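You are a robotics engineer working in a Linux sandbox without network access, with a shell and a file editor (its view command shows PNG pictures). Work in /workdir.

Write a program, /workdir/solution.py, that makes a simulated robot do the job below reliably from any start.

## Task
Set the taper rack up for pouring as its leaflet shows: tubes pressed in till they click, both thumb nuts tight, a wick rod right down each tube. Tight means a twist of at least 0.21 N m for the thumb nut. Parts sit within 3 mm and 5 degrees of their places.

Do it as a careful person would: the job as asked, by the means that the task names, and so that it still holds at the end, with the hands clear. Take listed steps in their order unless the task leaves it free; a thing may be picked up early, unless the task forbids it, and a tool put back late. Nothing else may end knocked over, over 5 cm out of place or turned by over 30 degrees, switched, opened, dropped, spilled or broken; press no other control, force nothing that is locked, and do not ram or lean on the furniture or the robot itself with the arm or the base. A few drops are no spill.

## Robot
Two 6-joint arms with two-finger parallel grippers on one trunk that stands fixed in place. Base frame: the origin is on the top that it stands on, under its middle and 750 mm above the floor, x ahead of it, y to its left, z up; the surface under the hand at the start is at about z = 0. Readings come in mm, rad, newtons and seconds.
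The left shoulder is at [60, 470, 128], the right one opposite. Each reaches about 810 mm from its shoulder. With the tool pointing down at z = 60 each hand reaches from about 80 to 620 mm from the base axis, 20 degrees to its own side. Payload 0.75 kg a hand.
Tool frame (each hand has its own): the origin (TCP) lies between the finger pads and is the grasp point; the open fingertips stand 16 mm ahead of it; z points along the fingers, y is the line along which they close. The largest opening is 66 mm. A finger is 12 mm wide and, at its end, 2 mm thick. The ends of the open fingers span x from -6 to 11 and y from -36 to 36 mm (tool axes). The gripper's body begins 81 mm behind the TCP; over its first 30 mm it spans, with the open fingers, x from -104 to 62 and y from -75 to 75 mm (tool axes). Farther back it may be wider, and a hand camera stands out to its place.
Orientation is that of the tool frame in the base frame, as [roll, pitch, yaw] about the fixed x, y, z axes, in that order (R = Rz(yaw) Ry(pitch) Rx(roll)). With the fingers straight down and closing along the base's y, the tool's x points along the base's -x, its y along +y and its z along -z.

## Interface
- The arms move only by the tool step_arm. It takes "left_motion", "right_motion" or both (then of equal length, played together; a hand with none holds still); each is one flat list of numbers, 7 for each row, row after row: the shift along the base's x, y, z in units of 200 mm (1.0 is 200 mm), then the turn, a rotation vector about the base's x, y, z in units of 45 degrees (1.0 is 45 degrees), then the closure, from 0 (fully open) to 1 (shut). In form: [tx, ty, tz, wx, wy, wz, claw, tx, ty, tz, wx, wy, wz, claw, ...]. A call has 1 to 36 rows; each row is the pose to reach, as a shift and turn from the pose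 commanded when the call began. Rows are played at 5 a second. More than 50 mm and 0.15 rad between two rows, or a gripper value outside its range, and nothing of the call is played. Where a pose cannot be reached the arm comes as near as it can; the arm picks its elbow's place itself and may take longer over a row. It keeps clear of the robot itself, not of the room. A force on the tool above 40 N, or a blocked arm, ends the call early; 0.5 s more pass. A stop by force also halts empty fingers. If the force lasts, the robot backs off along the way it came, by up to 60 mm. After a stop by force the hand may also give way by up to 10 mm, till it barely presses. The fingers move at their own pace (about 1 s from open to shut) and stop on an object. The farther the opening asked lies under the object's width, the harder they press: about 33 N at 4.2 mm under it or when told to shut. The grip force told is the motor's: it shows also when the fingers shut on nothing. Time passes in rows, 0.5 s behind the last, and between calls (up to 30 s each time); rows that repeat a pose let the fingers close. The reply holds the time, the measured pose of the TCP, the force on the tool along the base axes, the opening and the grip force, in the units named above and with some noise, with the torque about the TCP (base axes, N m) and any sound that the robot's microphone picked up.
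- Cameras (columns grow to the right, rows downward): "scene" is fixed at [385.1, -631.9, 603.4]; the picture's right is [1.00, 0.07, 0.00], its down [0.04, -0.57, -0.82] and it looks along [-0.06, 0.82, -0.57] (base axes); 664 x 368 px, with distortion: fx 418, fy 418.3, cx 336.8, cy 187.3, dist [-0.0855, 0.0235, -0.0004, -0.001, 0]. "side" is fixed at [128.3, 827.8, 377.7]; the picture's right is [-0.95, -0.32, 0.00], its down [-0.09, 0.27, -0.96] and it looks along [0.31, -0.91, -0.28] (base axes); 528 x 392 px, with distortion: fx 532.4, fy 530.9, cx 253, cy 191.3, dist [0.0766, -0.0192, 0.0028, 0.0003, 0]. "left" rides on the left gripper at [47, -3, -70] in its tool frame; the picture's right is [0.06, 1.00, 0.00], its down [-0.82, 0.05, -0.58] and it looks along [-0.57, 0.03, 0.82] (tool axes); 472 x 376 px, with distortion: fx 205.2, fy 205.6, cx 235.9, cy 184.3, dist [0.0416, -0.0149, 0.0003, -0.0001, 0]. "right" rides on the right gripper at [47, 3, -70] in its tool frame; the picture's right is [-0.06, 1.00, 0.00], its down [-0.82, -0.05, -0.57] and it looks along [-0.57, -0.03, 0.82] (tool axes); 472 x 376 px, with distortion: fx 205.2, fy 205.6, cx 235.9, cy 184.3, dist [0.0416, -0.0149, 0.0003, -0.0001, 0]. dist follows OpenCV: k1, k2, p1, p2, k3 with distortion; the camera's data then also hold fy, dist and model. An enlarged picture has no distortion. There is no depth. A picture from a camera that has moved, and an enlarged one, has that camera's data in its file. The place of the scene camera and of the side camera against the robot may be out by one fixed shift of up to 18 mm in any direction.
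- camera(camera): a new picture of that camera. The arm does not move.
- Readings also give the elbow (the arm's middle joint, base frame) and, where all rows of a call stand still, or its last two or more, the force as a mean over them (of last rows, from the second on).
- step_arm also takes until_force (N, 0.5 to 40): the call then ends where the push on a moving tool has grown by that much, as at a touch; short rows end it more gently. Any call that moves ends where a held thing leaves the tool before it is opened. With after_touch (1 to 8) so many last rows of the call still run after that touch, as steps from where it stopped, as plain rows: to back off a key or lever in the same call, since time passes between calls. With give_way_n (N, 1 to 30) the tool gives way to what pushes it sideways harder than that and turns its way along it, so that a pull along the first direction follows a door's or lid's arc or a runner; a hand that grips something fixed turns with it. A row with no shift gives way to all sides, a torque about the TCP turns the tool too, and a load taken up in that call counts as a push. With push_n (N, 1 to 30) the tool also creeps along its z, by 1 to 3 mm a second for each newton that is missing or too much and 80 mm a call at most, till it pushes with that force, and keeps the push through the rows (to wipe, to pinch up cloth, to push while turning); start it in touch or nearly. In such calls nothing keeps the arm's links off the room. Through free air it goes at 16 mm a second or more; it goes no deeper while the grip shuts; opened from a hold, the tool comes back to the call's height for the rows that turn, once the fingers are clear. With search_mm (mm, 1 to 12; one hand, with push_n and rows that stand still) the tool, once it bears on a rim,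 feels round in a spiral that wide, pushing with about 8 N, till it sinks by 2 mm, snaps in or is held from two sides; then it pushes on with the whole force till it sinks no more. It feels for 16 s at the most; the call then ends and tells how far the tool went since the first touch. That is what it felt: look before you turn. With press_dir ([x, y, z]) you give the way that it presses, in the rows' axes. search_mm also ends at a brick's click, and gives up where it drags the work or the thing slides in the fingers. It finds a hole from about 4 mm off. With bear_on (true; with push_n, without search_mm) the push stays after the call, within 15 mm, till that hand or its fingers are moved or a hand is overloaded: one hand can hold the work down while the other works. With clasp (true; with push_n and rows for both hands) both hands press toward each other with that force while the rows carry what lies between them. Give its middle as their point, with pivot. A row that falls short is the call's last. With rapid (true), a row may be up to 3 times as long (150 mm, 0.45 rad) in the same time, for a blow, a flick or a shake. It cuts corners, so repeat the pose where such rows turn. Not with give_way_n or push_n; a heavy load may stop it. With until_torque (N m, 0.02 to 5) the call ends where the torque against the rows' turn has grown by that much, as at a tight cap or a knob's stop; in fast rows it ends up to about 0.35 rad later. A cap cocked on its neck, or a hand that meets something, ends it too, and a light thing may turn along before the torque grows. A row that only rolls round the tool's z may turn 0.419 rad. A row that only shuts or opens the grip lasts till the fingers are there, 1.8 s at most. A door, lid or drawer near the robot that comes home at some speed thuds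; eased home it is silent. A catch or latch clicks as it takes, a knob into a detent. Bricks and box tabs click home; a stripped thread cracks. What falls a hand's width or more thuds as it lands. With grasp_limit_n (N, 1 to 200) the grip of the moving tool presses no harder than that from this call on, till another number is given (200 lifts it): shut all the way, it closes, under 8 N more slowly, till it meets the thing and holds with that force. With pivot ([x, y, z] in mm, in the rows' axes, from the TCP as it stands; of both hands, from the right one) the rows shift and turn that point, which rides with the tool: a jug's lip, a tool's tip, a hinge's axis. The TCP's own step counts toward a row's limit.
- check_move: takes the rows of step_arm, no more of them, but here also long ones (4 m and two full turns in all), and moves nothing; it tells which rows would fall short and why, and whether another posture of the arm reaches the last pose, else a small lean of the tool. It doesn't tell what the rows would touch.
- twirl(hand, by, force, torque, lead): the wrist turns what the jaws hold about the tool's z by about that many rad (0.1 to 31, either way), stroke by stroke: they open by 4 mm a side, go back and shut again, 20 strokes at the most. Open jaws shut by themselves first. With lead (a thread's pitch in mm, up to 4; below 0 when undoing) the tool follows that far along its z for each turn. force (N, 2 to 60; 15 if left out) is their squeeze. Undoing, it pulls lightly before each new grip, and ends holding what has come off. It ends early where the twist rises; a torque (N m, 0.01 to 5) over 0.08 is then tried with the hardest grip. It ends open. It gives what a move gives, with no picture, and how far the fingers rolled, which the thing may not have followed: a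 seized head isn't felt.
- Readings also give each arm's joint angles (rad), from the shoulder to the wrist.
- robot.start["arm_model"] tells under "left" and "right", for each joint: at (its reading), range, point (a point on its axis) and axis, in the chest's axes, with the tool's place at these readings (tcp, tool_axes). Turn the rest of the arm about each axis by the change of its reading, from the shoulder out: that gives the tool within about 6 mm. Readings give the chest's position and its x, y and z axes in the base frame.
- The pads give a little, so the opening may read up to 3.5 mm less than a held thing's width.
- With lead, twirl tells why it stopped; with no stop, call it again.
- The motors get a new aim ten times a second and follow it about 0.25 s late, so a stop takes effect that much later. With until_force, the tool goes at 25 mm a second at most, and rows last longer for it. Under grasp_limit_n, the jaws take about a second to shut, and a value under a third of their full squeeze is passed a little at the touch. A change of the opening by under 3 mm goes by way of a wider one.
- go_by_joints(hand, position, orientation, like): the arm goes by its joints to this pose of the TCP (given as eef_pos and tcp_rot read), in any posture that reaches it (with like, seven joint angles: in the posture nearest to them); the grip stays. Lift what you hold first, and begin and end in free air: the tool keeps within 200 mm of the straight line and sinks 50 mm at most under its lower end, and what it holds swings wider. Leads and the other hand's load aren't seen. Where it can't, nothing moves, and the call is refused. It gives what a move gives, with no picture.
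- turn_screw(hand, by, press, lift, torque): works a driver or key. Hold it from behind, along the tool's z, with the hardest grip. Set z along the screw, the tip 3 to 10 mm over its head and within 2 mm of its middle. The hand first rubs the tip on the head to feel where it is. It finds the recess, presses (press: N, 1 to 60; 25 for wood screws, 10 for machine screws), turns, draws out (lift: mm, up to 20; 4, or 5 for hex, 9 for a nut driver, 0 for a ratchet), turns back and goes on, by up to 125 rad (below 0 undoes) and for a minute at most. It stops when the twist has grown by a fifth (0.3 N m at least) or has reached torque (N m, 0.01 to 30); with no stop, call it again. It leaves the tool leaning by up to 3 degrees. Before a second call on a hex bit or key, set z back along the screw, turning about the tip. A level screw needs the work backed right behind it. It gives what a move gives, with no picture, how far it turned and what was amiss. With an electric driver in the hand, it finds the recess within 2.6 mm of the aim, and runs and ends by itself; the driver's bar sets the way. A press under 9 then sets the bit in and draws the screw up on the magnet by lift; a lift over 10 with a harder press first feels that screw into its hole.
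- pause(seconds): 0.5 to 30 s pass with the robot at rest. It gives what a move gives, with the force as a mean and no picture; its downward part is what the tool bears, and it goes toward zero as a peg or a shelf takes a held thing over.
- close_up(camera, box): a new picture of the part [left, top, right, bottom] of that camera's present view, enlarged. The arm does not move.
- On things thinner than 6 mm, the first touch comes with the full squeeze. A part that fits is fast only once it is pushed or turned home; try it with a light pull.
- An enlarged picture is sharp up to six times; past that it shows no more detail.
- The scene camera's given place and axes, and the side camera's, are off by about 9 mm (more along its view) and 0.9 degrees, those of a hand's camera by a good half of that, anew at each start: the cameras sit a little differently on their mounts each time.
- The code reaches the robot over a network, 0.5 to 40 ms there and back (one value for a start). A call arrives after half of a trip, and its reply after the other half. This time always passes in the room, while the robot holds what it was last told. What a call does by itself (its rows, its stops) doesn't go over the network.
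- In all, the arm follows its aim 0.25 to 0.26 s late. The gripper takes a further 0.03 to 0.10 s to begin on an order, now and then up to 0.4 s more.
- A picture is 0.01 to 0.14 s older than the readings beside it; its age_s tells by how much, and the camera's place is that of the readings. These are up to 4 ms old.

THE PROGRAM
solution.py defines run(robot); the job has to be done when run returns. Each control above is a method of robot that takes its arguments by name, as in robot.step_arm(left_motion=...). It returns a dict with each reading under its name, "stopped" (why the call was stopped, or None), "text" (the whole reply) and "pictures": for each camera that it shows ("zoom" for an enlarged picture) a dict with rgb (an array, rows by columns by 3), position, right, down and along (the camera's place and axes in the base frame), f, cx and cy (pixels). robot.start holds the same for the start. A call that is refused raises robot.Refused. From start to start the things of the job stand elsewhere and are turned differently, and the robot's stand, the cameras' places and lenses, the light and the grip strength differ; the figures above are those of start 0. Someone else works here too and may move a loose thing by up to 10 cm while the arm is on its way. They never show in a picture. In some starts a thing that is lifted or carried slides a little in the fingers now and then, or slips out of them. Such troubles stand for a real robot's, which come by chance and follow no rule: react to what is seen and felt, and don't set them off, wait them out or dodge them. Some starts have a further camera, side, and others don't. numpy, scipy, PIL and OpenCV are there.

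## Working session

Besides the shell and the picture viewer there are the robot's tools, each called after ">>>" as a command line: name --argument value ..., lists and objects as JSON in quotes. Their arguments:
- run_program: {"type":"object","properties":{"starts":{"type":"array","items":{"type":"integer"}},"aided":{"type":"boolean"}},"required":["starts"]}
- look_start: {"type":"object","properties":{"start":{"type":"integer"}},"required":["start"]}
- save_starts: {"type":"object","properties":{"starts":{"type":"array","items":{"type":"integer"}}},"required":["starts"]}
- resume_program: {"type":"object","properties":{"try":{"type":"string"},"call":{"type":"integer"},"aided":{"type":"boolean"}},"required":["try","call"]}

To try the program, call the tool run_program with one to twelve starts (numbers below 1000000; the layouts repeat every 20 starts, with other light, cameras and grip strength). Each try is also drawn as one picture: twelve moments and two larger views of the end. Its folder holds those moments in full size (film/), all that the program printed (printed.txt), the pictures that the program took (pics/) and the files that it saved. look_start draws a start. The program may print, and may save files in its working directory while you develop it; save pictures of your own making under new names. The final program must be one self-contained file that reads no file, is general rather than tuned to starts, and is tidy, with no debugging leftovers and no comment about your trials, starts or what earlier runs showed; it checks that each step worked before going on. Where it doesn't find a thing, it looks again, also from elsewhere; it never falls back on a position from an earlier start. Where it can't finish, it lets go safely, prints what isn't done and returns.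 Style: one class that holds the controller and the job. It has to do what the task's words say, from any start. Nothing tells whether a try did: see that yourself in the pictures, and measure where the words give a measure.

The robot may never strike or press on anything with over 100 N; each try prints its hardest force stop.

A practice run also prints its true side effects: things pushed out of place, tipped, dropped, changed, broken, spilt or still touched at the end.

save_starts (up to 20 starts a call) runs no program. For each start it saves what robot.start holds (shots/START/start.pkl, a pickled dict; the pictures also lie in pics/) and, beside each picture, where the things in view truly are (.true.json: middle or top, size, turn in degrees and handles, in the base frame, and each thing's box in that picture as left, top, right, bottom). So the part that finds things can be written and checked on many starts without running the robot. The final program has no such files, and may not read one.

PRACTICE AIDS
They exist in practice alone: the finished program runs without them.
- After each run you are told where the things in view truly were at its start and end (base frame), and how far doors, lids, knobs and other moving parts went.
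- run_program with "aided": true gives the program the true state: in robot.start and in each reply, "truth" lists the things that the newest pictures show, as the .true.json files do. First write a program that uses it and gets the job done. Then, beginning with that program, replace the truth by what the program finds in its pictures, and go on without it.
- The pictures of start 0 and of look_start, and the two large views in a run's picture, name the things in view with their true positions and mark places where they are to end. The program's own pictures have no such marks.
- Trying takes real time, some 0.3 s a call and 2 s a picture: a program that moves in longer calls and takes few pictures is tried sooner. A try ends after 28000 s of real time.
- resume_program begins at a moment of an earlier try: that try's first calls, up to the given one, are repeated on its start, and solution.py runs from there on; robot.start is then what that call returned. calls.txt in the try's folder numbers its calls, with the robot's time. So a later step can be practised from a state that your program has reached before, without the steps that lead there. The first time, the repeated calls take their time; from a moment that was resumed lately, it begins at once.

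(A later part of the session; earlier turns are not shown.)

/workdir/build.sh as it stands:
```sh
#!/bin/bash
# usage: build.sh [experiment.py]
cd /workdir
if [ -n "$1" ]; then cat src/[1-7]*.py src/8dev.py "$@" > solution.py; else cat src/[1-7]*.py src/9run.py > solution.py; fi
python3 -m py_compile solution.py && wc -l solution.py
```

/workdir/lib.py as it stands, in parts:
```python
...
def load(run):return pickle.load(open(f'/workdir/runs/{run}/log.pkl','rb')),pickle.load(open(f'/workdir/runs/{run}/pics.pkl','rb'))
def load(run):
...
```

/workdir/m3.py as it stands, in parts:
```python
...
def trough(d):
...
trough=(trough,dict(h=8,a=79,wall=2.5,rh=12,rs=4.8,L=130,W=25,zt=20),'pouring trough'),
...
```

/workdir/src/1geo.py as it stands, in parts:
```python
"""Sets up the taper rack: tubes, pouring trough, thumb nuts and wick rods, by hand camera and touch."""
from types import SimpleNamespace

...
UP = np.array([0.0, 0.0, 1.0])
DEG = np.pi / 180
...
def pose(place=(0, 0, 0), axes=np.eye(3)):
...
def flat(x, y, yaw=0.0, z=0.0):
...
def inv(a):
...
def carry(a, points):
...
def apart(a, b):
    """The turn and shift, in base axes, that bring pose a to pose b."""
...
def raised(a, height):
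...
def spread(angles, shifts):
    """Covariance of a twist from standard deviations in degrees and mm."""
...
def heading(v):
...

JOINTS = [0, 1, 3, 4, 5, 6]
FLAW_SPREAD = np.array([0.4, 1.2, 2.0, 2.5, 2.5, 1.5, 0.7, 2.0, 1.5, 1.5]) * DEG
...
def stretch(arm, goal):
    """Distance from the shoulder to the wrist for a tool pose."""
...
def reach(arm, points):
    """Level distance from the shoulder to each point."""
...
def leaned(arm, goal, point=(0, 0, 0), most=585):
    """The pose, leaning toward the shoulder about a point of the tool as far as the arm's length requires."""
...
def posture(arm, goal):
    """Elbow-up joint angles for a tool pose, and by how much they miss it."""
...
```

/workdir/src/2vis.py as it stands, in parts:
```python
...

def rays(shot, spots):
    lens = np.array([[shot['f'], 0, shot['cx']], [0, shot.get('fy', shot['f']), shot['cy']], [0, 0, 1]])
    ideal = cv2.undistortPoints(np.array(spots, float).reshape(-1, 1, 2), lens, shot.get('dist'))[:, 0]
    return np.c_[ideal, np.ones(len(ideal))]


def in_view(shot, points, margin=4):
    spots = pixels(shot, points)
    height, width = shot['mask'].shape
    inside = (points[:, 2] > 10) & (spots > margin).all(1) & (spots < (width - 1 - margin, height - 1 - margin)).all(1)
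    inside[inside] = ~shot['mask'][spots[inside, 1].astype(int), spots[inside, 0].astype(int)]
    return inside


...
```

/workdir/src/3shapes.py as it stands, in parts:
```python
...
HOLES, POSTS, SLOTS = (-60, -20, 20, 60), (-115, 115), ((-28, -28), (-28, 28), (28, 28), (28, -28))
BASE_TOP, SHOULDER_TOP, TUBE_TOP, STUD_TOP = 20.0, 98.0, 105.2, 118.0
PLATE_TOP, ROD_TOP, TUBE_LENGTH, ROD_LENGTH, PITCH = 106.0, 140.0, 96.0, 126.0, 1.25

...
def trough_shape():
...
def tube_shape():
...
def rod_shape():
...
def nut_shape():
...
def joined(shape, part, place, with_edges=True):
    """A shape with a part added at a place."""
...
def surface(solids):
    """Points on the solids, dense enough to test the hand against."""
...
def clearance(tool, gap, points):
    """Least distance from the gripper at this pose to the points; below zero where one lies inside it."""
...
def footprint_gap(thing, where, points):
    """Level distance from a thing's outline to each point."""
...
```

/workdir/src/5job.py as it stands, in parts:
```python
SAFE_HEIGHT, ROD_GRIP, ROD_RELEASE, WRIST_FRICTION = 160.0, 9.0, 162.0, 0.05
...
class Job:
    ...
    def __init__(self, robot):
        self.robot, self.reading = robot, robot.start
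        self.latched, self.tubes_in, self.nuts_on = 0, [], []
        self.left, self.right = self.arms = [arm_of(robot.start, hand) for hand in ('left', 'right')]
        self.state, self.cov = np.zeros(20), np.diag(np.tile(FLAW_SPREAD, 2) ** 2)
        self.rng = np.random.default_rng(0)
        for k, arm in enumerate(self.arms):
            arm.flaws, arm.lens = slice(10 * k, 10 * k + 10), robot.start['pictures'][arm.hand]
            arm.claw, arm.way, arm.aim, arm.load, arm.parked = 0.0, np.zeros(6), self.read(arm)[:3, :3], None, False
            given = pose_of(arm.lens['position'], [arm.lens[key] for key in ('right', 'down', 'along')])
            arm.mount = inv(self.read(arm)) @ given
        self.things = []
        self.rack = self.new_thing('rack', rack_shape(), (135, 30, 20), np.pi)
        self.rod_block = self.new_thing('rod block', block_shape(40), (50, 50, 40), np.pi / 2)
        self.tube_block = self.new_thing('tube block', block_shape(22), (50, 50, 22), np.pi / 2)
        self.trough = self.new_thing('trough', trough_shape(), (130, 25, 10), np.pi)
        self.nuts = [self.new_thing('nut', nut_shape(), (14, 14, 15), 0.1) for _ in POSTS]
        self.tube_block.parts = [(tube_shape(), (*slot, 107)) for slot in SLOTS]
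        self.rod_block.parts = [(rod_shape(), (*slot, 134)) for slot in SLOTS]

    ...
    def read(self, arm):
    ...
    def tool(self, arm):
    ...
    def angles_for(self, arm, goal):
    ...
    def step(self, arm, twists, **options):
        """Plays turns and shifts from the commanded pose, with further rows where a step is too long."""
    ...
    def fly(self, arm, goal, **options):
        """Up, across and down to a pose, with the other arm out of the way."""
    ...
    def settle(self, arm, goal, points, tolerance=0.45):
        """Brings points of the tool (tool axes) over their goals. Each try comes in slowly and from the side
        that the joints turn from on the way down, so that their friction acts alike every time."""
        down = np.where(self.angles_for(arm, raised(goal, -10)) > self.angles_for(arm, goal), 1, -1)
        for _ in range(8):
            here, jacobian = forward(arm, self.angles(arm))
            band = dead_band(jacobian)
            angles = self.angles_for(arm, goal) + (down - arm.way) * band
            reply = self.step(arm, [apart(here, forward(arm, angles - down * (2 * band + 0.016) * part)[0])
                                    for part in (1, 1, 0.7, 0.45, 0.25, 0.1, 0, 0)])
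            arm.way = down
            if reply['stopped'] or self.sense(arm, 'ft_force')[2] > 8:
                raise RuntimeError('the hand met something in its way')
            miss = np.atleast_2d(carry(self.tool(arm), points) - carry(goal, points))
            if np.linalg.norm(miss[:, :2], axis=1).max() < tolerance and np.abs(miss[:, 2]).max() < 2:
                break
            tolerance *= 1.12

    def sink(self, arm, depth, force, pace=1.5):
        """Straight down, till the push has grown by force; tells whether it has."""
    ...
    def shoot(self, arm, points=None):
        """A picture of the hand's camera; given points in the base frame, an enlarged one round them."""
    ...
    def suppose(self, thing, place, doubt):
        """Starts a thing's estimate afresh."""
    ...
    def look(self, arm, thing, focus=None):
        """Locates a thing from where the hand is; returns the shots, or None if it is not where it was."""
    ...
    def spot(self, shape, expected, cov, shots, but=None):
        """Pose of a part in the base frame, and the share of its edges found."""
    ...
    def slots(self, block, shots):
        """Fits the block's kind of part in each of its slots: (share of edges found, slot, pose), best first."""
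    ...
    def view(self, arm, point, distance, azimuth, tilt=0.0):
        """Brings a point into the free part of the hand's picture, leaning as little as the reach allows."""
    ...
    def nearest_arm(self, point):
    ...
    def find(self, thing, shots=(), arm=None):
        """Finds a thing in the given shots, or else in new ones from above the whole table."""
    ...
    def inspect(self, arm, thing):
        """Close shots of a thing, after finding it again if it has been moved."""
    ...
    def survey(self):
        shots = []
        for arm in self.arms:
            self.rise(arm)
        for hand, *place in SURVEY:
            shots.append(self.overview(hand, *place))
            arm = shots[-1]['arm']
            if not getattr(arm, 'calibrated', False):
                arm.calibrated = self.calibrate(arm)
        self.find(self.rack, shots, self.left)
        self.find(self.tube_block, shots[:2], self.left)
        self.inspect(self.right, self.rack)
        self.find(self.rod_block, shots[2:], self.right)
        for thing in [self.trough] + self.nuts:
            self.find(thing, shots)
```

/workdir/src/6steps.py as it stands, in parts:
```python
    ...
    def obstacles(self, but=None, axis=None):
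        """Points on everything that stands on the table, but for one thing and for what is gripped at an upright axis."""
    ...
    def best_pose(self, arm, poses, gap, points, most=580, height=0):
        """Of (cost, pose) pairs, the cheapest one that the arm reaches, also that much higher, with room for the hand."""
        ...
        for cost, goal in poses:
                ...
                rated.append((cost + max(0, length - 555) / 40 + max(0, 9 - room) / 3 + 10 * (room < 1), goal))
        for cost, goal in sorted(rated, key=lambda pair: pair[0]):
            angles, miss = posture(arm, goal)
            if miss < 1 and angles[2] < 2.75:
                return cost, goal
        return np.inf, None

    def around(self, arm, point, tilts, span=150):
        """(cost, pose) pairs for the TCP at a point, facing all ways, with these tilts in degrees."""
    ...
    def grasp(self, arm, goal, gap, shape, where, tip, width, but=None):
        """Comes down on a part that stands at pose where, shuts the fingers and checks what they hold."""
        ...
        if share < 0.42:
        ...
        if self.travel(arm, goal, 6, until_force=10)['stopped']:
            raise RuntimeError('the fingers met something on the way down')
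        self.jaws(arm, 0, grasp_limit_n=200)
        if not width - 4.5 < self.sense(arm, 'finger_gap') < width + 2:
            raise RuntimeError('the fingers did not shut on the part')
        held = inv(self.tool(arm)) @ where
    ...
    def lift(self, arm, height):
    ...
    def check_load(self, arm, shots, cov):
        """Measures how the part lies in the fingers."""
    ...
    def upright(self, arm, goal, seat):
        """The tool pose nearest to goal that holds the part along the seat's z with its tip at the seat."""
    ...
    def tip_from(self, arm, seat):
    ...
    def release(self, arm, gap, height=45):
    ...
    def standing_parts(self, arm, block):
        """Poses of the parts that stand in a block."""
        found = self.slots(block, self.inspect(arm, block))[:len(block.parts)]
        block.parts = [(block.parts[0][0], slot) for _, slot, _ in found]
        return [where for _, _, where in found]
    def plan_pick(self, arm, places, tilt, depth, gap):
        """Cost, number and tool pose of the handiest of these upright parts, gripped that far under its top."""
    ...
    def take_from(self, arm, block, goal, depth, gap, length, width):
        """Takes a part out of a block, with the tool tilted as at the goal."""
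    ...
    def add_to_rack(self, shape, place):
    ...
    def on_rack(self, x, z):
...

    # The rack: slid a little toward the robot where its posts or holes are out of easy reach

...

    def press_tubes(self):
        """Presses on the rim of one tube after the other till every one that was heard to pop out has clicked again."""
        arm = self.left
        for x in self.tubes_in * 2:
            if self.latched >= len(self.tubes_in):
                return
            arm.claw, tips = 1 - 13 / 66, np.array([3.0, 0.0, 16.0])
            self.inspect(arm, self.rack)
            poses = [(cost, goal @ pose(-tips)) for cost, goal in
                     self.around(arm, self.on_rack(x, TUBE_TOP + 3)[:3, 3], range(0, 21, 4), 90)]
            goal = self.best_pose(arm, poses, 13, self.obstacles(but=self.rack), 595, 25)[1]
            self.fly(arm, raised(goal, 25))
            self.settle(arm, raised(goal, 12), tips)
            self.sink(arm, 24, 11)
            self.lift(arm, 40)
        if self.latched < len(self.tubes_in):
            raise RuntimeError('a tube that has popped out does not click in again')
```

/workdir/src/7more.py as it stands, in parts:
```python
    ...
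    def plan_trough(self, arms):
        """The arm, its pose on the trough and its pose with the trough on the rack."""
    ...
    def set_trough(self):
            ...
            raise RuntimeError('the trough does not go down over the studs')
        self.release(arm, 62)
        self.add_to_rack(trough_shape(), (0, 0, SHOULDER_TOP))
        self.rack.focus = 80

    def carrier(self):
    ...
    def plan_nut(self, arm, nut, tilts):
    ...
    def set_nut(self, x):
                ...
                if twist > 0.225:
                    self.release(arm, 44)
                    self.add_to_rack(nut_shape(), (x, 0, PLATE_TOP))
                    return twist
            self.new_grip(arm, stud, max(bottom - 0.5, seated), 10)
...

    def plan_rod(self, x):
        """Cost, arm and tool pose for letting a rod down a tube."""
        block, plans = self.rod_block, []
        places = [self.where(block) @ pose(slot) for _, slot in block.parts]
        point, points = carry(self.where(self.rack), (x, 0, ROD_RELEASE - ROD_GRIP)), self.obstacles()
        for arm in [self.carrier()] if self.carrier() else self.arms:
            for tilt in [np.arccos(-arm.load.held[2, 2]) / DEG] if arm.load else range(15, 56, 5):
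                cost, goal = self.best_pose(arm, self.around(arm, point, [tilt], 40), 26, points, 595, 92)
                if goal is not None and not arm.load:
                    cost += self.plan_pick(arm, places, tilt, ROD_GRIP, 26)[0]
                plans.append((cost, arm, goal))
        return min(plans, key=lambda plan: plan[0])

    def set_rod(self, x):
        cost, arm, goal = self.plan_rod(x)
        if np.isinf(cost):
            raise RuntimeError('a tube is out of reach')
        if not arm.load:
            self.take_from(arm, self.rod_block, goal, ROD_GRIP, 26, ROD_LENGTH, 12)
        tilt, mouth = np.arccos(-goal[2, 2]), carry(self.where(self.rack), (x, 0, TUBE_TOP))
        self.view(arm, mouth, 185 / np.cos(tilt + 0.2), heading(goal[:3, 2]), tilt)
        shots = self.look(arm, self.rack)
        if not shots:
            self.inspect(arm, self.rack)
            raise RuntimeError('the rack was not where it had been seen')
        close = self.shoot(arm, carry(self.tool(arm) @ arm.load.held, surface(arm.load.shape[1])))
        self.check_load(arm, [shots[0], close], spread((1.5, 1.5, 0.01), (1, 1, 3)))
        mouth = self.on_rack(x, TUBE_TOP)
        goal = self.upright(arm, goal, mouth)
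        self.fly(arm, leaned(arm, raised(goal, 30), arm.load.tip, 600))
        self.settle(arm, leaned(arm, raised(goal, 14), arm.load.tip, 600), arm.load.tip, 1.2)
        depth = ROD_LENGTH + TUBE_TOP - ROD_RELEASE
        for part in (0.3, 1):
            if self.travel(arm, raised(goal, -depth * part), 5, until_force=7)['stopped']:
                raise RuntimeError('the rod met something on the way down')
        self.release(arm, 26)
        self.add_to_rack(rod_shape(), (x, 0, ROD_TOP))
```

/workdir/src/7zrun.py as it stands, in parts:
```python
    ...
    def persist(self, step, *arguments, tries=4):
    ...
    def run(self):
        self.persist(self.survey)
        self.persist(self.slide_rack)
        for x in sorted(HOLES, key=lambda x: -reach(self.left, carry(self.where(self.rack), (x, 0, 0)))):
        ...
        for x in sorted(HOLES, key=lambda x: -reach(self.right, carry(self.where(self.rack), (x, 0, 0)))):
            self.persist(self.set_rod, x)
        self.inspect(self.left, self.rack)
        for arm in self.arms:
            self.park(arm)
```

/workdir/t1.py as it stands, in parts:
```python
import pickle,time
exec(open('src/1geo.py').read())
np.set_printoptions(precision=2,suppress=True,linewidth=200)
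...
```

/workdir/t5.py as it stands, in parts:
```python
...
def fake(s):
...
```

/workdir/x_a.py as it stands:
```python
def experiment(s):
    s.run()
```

View /workdir/pics/m.png

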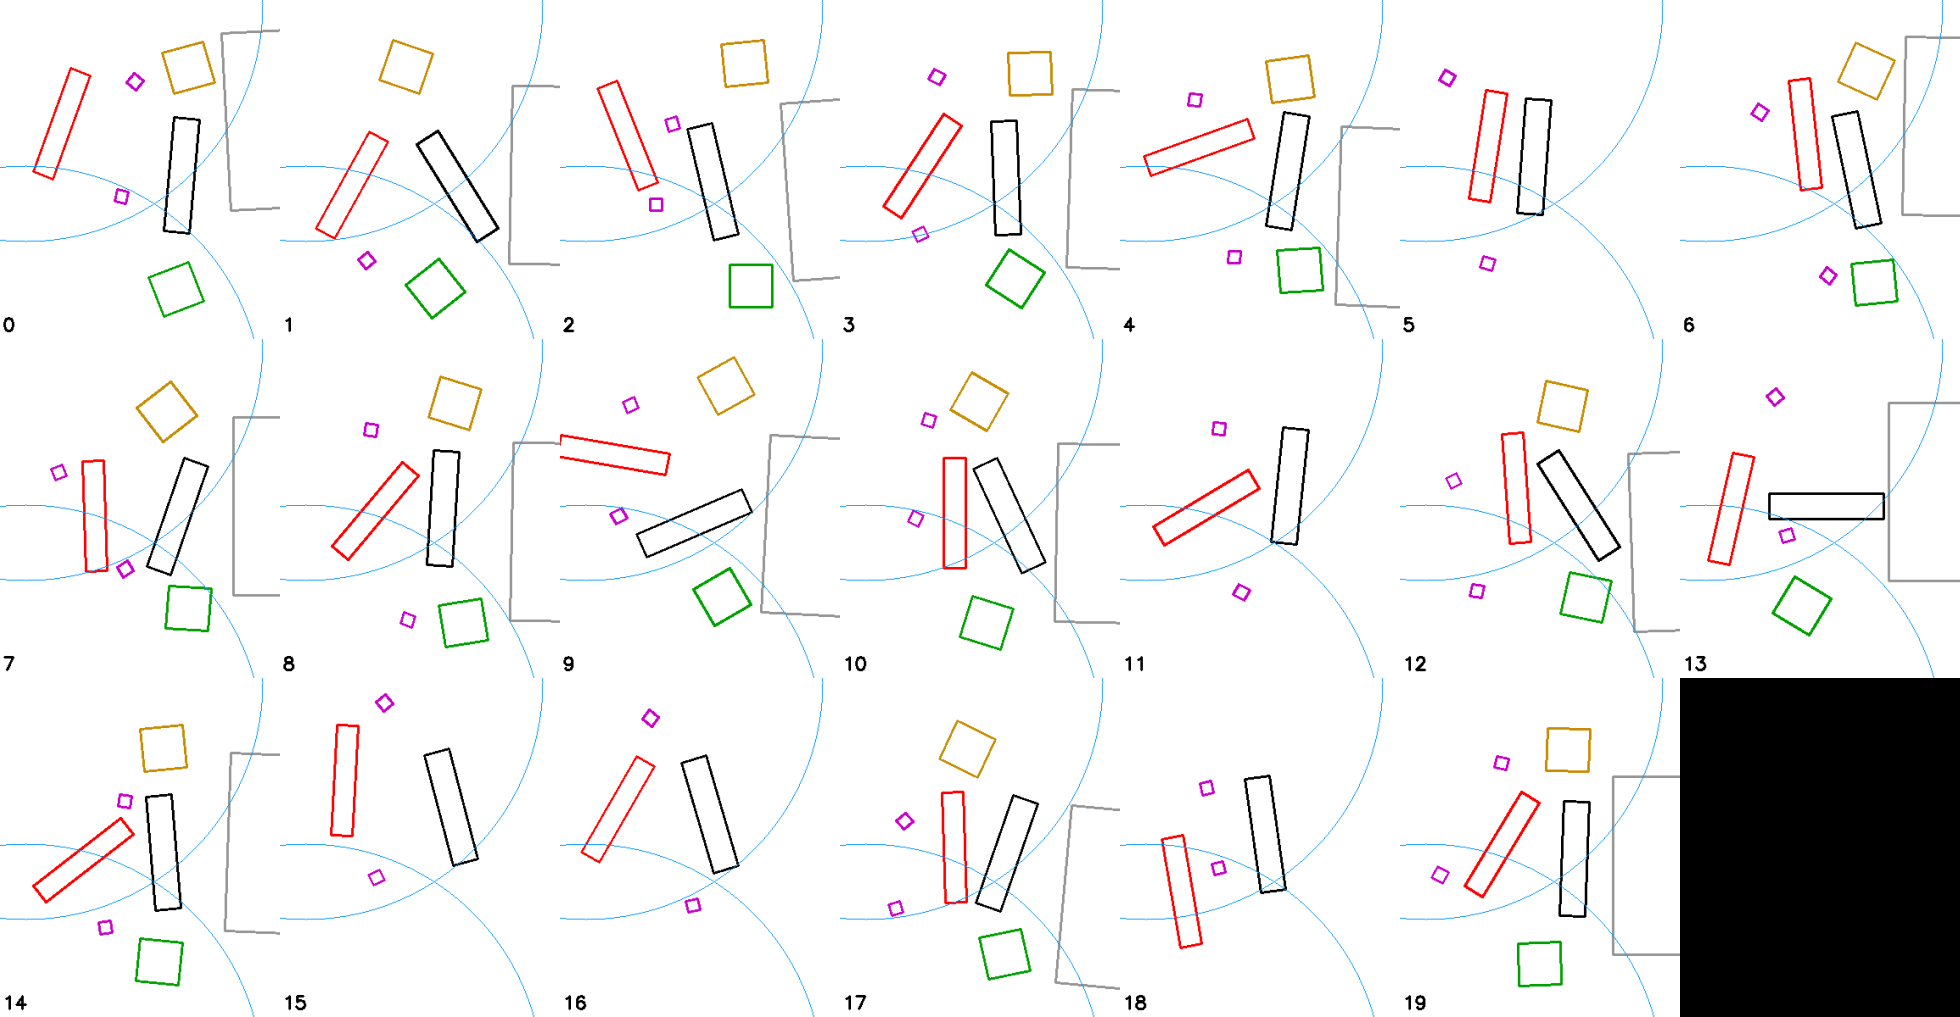

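```bash
cd /workdir; export OMP_NUM_THREADS=1 OPENBLAS_NUM_THREADS=1; cat > p1.py <<'E'
import re
def sub(f,a,b):
    s=open(f).read();assert s.count(a)==1,(f,a,s.count(a));open(f,'w').write(s.replace(a,b))
def between(f,a,b,new):
    s=open(f).read();i=s.index(a);j=s.index(b,i) if b else len(s);open(f,'w').write(s[:i]+new+s[j:])
E
cat > p2.py <<'E'
from p1 import *
sub('src/3shapes.py','106.0, 140.0, 96.0','106.0, 138.0, 96.0')
sub('src/5job.py',"""self.angles_for(arm, goal), 1, -1)
""","""self.angles_for(arm, goal), 1, -1)
        down[SHOULDER] = 1
""")
sub('src/1geo.py','JOINTS = [0, 1, 3, 4, 5, 6]','JOINTS, SHOULDER, ELBOW, WRIST, ROLL = [0, 1, 3, 4, 5, 6], 1, 2, 4, 5')
sub('src/6steps.py',"""        for cost, goal in sorted(rated, key=lambda pair: pair[0]):
            angles, miss = posture(arm, goal)
            if miss < 1 and angles[2] < 2.75:
                return cost, goal
        return np.inf, None
""","""        best = np.inf, None
        for cost, goal in sorted(rated, key=lambda pair: pair[0]):
            if cost >= best[0]:
                break
            angles, miss = posture(arm, goal)
            cost += 3 * max(0, 0.4 - angles[WRIST])
            if miss < 1 and angles[ELBOW] < 2.75 and cost < best[0]:
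                best = cost, goal
        return best
""")
sub('src/6steps.py',"""            raise RuntimeError('the fingers met something on the way down')
""","""            raise RuntimeError('the fingers met something on the way down')
        if np.linalg.norm(apart(self.tool(arm), goal)[3:5]) > 2.5:
            self.settle(arm, goal, (0, 0, 0), 1.3)
""")
between('src/6steps.py','    # The rack: slid','    # Tubes','''    def check_seat(self, arm, shape, place, cov, points=((0, 0, 0),)):
        """How far these points of a part lie above their place on the rack; None if the part does not show there."""
        seat = self.rack.pose @ pose(place)
        shots = [self.shoot(arm, carry(seat, surface(joined(shape, shape, 12 * UP)[1])))]
        where, share = self.spot(shape, seat, cov, shots)
        return carry(inv(seat) @ where, points)[:, 2].max() if share > 0.5 else None

    # The rack: drawn a little toward the robot where its posts or holes are out of easy reach

    def strain(self, where):
        """By how much the work on a rack that stands there lies beyond the arms' easy reach."""
        posts, holes = (carry(where, [(x, 0, 0) for x in xs]) for xs in (POSTS, HOLES))
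        rods = self.where(self.rod_block)[:3, 3]
        far = [np.min([reach(arm, posts) for arm in self.arms], 0).max(), reach(self.left, holes).max(),
               np.min([np.maximum(reach(arm, holes), reach(arm, rods)) for arm in self.arms], 0).max()]
        return np.maximum(np.array(far) - (533, 605, 700), 0) @ (2, 1, 1)

    def plan_swing(self):
        """The post to draw and the rack's pose once it has swung round its other end; None to leave the rack."""
        rack, here, points = self.rack, self.where(self.rack), self.obstacles(but=self.rack)
        gap = footprint_gap(rack, here, points).min()
        plans = [(self.strain(here) - 12, None)]
        for x, way in itertools.product(POSTS, (-1, 1)):
            heel = here @ pose((-1.1 * x, 0, 0))
            for angle in range(2, 25):
                there = heel @ flat(0, 0, way * angle * DEG) @ inv(heel) @ here
                off, room = apart(rack.home, there), footprint_gap(rack, there, points).min()
                if room < min(gap, 4) or np.linalg.norm(off[3:]) > 43 or abs(off[2]) > 24 * DEG:
                    break
                plans.append((self.strain(there) + 0.3 * angle + 0.8 * max(0, min(gap, 20) - room), (x, there)))
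        return min(plans, key=lambda plan: plan[0])[1]

    def swing_rack(self):
        rack = self.rack
        for _ in range(3):
            plan = self.plan_swing()
            if plan is None:
                return
            arm = self.nearest_arm(carry(self.where(rack), (plan[0], 0, 0)))
            self.inspect(arm, rack)
            x, place = self.plan_swing() or plan
            point = self.on_rack(x, 46)[:3, 3]
            pick = self.best_pose(arm, self.around(arm, point, range(15, 46, 5), 40), 44, self.obstacles(axis=point), height=45)[1]
            if pick is None:
                raise RuntimeError('the rack is out of reach')
            self.grasp(arm, pick, 44, rack.shape, rack.pose, (x, 0, 0), 16, rack)
            goal = raised(place @ inv(arm.load.held), 2)
            for _ in range(3):
                left = apart(self.tool(arm), goal)
                if np.linalg.norm(left[3:5]) < 4 or self.step(arm, np.linspace(0 * left, left, 16)[1:], until_force=25)['stopped']:
                    break
            self.suppose(rack, self.state[rack.slot] + apart(self.where(rack), self.tool(arm) @ arm.load.held)[[3, 4, 2]], (8, 8, 0.08))
            self.release(arm, 60)
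            self.inspect(arm, rack)

''')
sub('src/1geo.py','from types import','import itertools\nfrom types import')
sub('src/5job.py',"""        self.find(self.tube_block, shots[:2], self.left)
""","""        self.rack.home = self.where(self.rack)
        self.find(self.tube_block, shots[:2], self.left)
""")
sub('src/6steps.py',"""        found = self.slots(block, self.inspect(arm, block))[:len(block.parts)]
""","""        found = [entry for entry in self.slots(block, self.inspect(arm, block)) if entry[0] > 0.52]
        if not found:
            raise RuntimeError(f'the {block.name} is empty')
""")
between('src/6steps.py','    def press_tubes','','''    def press_tubes(self):
        """Presses on one tube after the other, by its rim or its rod, till all that were heard to pop out have clicked again."""
        arm, tips = self.left, np.array([3.0, 0.0, 16.0])
        for x in self.tubes_in[::-1] * 2:
            if self.latched >= len(self.tubes_in):
                return
            top, gap = (ROD_TOP, 2) if x in self.rods_in else (TUBE_TOP, 13)
            arm.claw = 1 - gap / 66
            self.inspect(arm, self.rack)
            point = self.on_rack(x, top + 3)[:3, 3]
            poses = [(cost, goal @ pose(-tips)) for cost, goal in self.around(arm, point, range(0, 31, 3), 90)]
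            goal = self.best_pose(arm, poses, gap, self.obstacles(axis=point), 590, 12)[1]
            if goal is None:
                raise RuntimeError('a tube is out of reach')
            self.fly(arm, leaned(arm, raised(goal, 25), tips))
            self.settle(arm, raised(goal, 9), tips)
            self.sink(arm, 24, 11)
            self.lift(arm, 40)
        if self.latched < len(self.tubes_in):
            raise RuntimeError('a tube that has popped out does not click in again')
''')
sub('src/5job.py','self.latched, self.tubes_in, self.nuts_on = 0, [], []','self.latched, self.tubes_in, self.nuts_on, self.rods_in = 0, [], [], []')
sub('src/7more.py',"""        self.release(arm, 62)
""","""        self.release(arm, 62)
        height = self.check_seat(arm, trough_shape(), (0, 0, SHOULDER_TOP), spread((2, 2, 0.4), (1.5, 1.5, 5)), ends)
        print('trough height', height)
""")
sub('src/7more.py',"""                    self.release(arm, 44)
""","""                    self.release(arm, 44)
                    print('nut height', self.check_seat(arm, nut_shape(), (x, 0, PLATE_TOP), spread((1, 1, 0.01), (1, 1, 5))))
""")
between('src/7more.py','    def plan_rod','','''    def plan_rod(self, x):
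        """Cost, arm and tool pose for letting a rod down a tube."""
        block, plans = self.rod_block, []
        places = [self.where(block) @ pose(slot) for _, slot in block.parts]
        point, points = carry(self.where(self.rack), (x, 0, ROD_RELEASE - ROD_GRIP)), self.obstacles()
        for arm in [self.carrier()] if self.carrier() else self.arms:
            for tilt in [np.arccos(-arm.load.held[2, 2]) / DEG] if arm.load else range(15, 56, 5):
                cost, goal = self.best_pose(arm, self.around(arm, point, [tilt], 40), 26, points, 610, 65)
                if goal is not None and not arm.load:
                    cost += self.plan_pick(arm, places, tilt, ROD_GRIP, 26)[0]
                plans.append((cost, arm, goal))
        return min(plans, key=lambda plan: plan[0])

    def set_rod(self, x):
        cost, arm, goal = self.plan_rod(x)
        if np.isinf(cost):
            raise RuntimeError('a tube is out of reach')
        if not arm.load:
            self.take_from(arm, self.rod_block, goal, ROD_GRIP, 26, ROD_LENGTH, 12)
        tilt, mouth = np.arccos(-goal[2, 2]), carry(self.where(self.rack), (x, 0, TUBE_TOP))
        self.view(arm, mouth, 185 / np.cos(tilt + 0.2), heading(goal[:3, 2]), tilt)
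        shots = self.look(arm, self.rack)
        if not shots:
            self.inspect(arm, self.rack)
            raise RuntimeError('the rack was not where it had been seen')
        close = self.shoot(arm, carry(self.tool(arm) @ arm.load.held, surface(arm.load.shape[1])))
        self.check_load(arm, [shots[0], close], spread((1.5, 1.5, 0.01), (1, 1, 3)))
        goal, tip = self.upright(arm, goal, self.on_rack(x, TUBE_TOP)), arm.load.tip
        path = [leaned(arm, raised(goal, z), carry(arm.load.held, (0, 0, -ROD_LENGTH - 0.7 * min(z, 0))), 572)
                for z in np.linspace(14, ROD_RELEASE - ROD_LENGTH - TUBE_TOP, 19)]
        self.fly(arm, leaned(arm, raised(path[0], 18), tip))
        self.settle(arm, path[0], tip, 1.0)
        if self.step(arm, [apart(path[0], there) for there in path[1:]], until_force=7)['stopped']:
            raise RuntimeError('the rod met something on the way down')
        self.tip_from(arm, self.on_rack(x, TUBE_TOP))
        self.release(arm, 26)
        print('rod height', self.check_seat(arm, rod_shape(), (x, 0, ROD_TOP), spread((2, 2, 0.01), (2.5, 2.5, 7))))
        self.rods_in.append(x)
        self.add_to_rack(rod_shape(), (x, 0, ROD_TOP))
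''')
sub('src/7zrun.py','self.persist(self.slide_rack)','self.persist(self.swing_rack)')
sub('src/7zrun.py',"""            self.persist(self.set_rod, x)
""","""            self.persist(self.set_rod, x)
            self.persist(self.press_tubes)
""")
between('src/2vis.py','def rays','def in_view','')
E
python3 p2.py; cat > t6.py <<'E'
from t5 import *
for s in range(20):
    j=fake(s);j.rack.home=j.where(j.rack);t0=time.time();o=''
    for _ in range(3):
        p=j.plan_swing()
        if p is None:break
        x,p=p;pt=j.on_rack(x,46)[:3,3];a=j.nearest_arm(pt);c,g=j.best_pose(a,j.around(a,pt,range(15,46,5),40),44,j.obstacles(axis=pt),height=45)
        d=apart(j.where(j.rack),p)[[3,4,2]];j.state[j.rack.slot]+=d;j.rack.pose=p;o+='%s %s t%.0f c%.1f '%((d*(1,1,1/DEG)).round(),a.hand[0],np.arccos(-g[2,2])/DEG,c)
    t1=time.time()-t0
    for x in HOLES:j.add_to_rack(tube_shape(),(x,0,TUBE_TOP))
    j.tube_block.parts=[]
    a,pk,pl=j.plan_trough(j.arms);P=j.obstacles(but=j.trough);tr='%s t%.0f room %.0f'%(a.hand[0],np.arccos(-pk[2,2])/DEG,clearance(pk,60,P));j.trough.pose=None;j.add_to_rack(trough_shape(),(0,0,SHOULDER_TOP))
    N=[]
    for x in POSTS:
        a=j.nearest_arm(carry(j.where(j.rack),(x,0,0)));N+=[a.hand[0]+'%.0f'%reach(a,carry(j.where(j.rack),(x,0,0)))+str([round(float(j.plan_nut(a,n,[0])[0]),1) for n in j.nuts if n.pose is not None])]
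    for n in j.nuts:n.pose=None
    R=[];t0=time.time()
    for x in sorted(HOLES,key=lambda x:-reach(j.right,carry(j.where(j.rack),(x,0,0)))):
        c,a,g=j.plan_rod(x)
        if g is None or np.isinf(c):R+=['none'];continue
        t=np.arccos(-g[2,2])/DEG
        _,k,pk=j.plan_pick(a,[j.where(j.rod_block)@pose(sl) for _,sl in j.rod_block.parts],t,9,26);j.rod_block.parts.pop(k);j.add_to_rack(rod_shape(),(x,0,ROD_TOP))
        R+=['%s%.0f/%.1f(q%.1f,%.1f s%.0f)'%(a.hand[0],t,c,posture(a,pk)[0][4],posture(a,g)[0][4],stretch(a,g))]
    print(s,o,'trough',tr,'nuts',*N,'\n     rods',*R,'%.1fs'%(time.time()-t0))
E
python3 t6.py
```

```text
0 [-24.   4. -11.] r t15 c0.5  trough l t8 room 99 nuts l474[0.0, 14.4] r532[inf, 13.8] 
     rods r50/5.5(q0.4,0.6 s567) r50/4.8(q0.4,0.5 s530) r35/4.4(q0.5,0.8 s542) r30/3.9(q0.6,0.9 s523) 7.0s
1 [-36. -15. -18.] r t15 c0.5  trough l t16 room 78 nuts l444[inf] r519[0.0] 
     rods r40/4.2(q0.4,0.7 s535) r35/3.7(q0.5,0.8 s525) r25/3.6(q0.7,1.0 s534) r20/3.2(q0.9,1.1 s528) 10.7s
2  trough l t0 room 51 nuts l411[15.9, 0.0] r524[inf, 0.2] 
     rods r45/4.6(q0.4,0.6 s533) r35/4.3(q0.5,0.8 s537) r30/3.9(q0.7,0.9 s526) r20/3.8(q1.0,1.1 s535) 8.2s
3  trough l t8 room 80 nuts r534[inf, 0.0] l440[0.0, 0.3] 
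     rods r50/5.1(q0.4,0.5 s545) r45/4.6(q0.4,0.6 s528) r35/4.2(q0.5,0.8 s529) r25/3.9(q0.8,1.0 s534) 8.3s
4  trough l t8 room 55 nuts l450[0.0, inf] r537[inf, 0.2] 
     rods r50/5.6(q0.4,0.6 s565) r50/5.0(q0.4,0.5 s529) r40/4.5(q0.4,0.7 s525) r30/4.1(q0.7,0.9 s525) 7.2s
5  trough l t0 room 15 nuts l360[0.0, inf] r528[inf, 15.0] 
     rods l25/4.2(q1.0,0.8 s374) r45/4.6(q0.5,0.6 s539) r35/4.1(q0.5,0.8 s536) r25/3.8(q0.8,1.0 s535) 8.9s
6 [-35.  -2. -16.] r t15 c0.4  trough l t24 room 7 nuts l431[0.0, inf] r534[inf, 14.4] 
     rods r50/5.5(q0.4,0.6 s557) r45/5.0(q0.5,0.6 s538) r35/4.4(q0.5,0.8 s537) r30/4.1(q0.7,0.9 s521) 7.9s
7  trough l t16 room 58 nuts l496[0.0, 15.6] r531[inf, 14.9] 
     rods r50/5.8(q0.4,0.6 s567) r50/5.2(q0.4,0.5 s530) r40/4.5(q0.4,0.7 s524) r30/4.2(q0.7,0.9 s522) 7.2s
8 [-7.  1. -3.] r t15 c0.4  trough l t0 room 45 nuts l429[0.0, inf] r533[inf, 0.2] 
     rods r50/5.5(q0.4,0.6 s560) r45/4.9(q0.4,0.6 s539) r35/4.4(q0.5,0.8 s537) r30/4.0(q0.7,0.9 s521) 7.5s
9  trough l t0 room 65 nuts l492[0.0, 14.5] l524[0.0, 14.5] 
     rods r35/4.2(q0.5,0.8 s542) r30/3.8(q0.6,0.9 s530) r25/3.7(q0.8,1.0 s519) r15/3.3(q1.1,1.2 s527) 11.7s
10 [-27.  -9. -13.] r t15 c0.4  trough l t0 room 4 nuts r532[inf, 0.0] l418[0.0, 0.0] 
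     rods r45/4.5(q0.5,0.6 s541) r35/4.1(q0.5,0.9 s545) r30/3.7(q0.6,0.9 s534) r25/3.4(q0.7,1.0 s526) 9.3s
11 [-17.   3.  -8.] l t15 c0.4  trough l t0 room 57 nuts l414[0.0, inf] l533[0.0, inf] 
     rods l35/4.9(q0.8,0.6 s372) l40/5.9(q0.8,0.4 s370) r50/5.2(q0.4,0.5 s537) r40/4.6(q0.4,0.7 s532) 5.3s
12 [-39. -16. -19.] r t35 c15.8  trough l t0 room 3 nuts r553[inf, 0.0] l412[0.0, inf] 
     rods r50/5.3(q0.4,0.5 s544) r40/4.9(q0.4,0.8 s546) r35/4.5(q0.6,0.8 s536) r30/4.2(q0.7,0.9 s527) 8.0s
13 [-1. 15.  7.] l t15 c0.4  trough l t0 room 16 nuts l418[0.0, 18.5] l533[0.0, 18.5] 
     rods r50/4.7(q0.5,0.5 s543) r45/4.4(q0.5,0.6 s535) r40/4.2(q0.4,0.7 s530) r35/3.9(q0.5,0.8 s528) 8.8s
14 [-7. -0. -3.] r t15 c0.5  trough l t0 room 79 nuts l426[16.1, inf] r532[inf, 0.2] 
     rods r50/4.9(q0.4,0.5 s546) r45/4.5(q0.4,0.6 s528) r35/3.9(q0.5,0.8 s529) r25/3.7(q0.8,1.0 s533) 7.9s
15 [-20.  -4.  -9.] l t15 c0.4  trough l t0 room 99 nuts l531[0.0, 0.0] l361[0.0, 0.0] 
     rods l25/4.2(q1.0,0.8 s374) l25/4.5(q1.0,0.8 s398) l35/5.2(q0.8,0.6 s389) l40/5.4(q0.7,0.5 s400) 5.4s
16  trough l t0 room 98 nuts l329[0.0, 1.2] l532[0.0, 1.2] 
     rods l35/4.9(q0.8,0.6 s321) l40/5.9(q0.8,0.4 s333) r55/5.8(q0.4,0.4 s534) r45/5.4(q0.4,0.6 s535) 4.7s
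17  trough l t8 room 17 nuts l473[0.0, 0.0] r520[inf, 0.0] 
     rods r50/5.3(q0.4,0.6 s559) r45/4.7(q0.4,0.6 s536) r35/4.1(q0.5,0.8 s532) r25/3.8(q0.8,1.0 s531) 7.7s
18 [-22.  -1. -10.] r t40 c1.3  trough l t0 room 45 nuts l360[0.2, 17.2] r532[inf, 17.8] 
     rods l35/4.9(q0.8,0.6 s340) r45/5.0(q0.5,0.6 s540) r35/4.5(q0.5,0.8 s537) r30/4.2(q0.7,0.9 s520) 7.1s
19  trough l t16 room 53 nuts l466[0.0, 0.0] r536[inf, 0.0] 
     rods r50/4.8(q0.5,0.5 s551) r45/4.4(q0.5,0.6 s533) r35/3.8(q0.5,0.8 s534) r30/3.6(q0.6,0.9 s520) 8.4s
```

```bash
cd /workdir; export OMP_NUM_THREADS=1 OPENBLAS_NUM_THREADS=1; cat > p2.py <<'E'
from p1 import *
sub('src/6steps.py','(533, 605, 700)','(527, 605, 700)')
sub('src/6steps.py','self.strain(here) - 12','self.strain(here) - 30')
between('src/6steps.py','    def swing_rack','            self.grasp(arm, pick, 44','''    def plan_post(self, arm, x):
        point = self.on_rack(x, 46)[:3, 3]
        return self.best_pose(arm, self.around(arm, point, range(10, 46, 5), 90), 44, self.obstacles(axis=point), height=45)

    def swing_rack(self):
        rack = self.rack
        for _ in range(3):
            plan = self.plan_swing()
            if plan is None:
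                return
            arm = min(self.arms, key=lambda arm: self.plan_post(arm, plan[0])[0])
            self.inspect(arm, rack)
            x, place = self.plan_swing() or plan
            pick = self.plan_post(arm, x)[1]
            if pick is None:
                raise RuntimeError('the rack is out of reach')
''')
sub('t6.py',"pt=j.on_rack(x,46)[:3,3];a=j.nearest_arm(pt);c,g=j.best_pose(a,j.around(a,pt,range(15,46,5),40),44,j.obstacles(axis=pt),height=45)","a=min(j.arms,key=lambda a:j.plan_post(a,x)[0]);c,g=j.plan_post(a,x)")
sub('t6.py',"for s in range(20)","for s in map(int,sys.argv[1:])")
E
python3 p2.py; python3 t6.py 0 1 6 8 10 11 12 13 14 15 18 | grep -v rods; ./build.sh x_a.py
```

```text
0 [-34.   8. -16.] r t10 c0.3  trough l t8 room 99 nuts l473[0.0, 17.9] r526[inf, 18.4] 
1 [-36. -15. -18.] r t15 c0.5  trough l t16 room 78 nuts l444[inf] r519[0.0] 
6 [-42.  -2. -19.] r t15 c0.4  trough l t24 room 6 nuts l430[0.0, inf] r528[inf, 14.4] 
8  trough l t0 room 52 nuts l429[0.0, inf] r540[inf, 0.2] 
10 [-31. -10. -15.] r t15 c0.4  trough l t0 room 1 nuts r525[inf, 0.0] l417[0.0, 0.0] 
11 [-22.   4. -10.] l t15 c0.4  trough l t0 room 49 nuts l414[0.0, inf] l527[0.0, inf] 
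12 [-39. -16. -19.] l t30 c0.8  trough l t0 room 3 nuts r553[inf, 0.0] l412[0.0, inf] 
13 [-2. 20.  9.] l t10 c0.2  trough l t0 room 16 nuts l417[0.0, 17.9] l526[0.0, 17.9] 
14  trough l t8 room 75 nuts l426[16.0, inf] r541[inf, 0.1] 
15 [-24.  -4. -11.] l t10 c0.3  trough l t0 room 99 nuts l527[0.0, 0.0] l361[0.0, 0.0] 
18 [-29.  -1. -13.] l t15 c0.4  trough l t0 room 45 nuts l359[0.2, 18.4] r526[inf, 18.4] 
1498 solution.py
```

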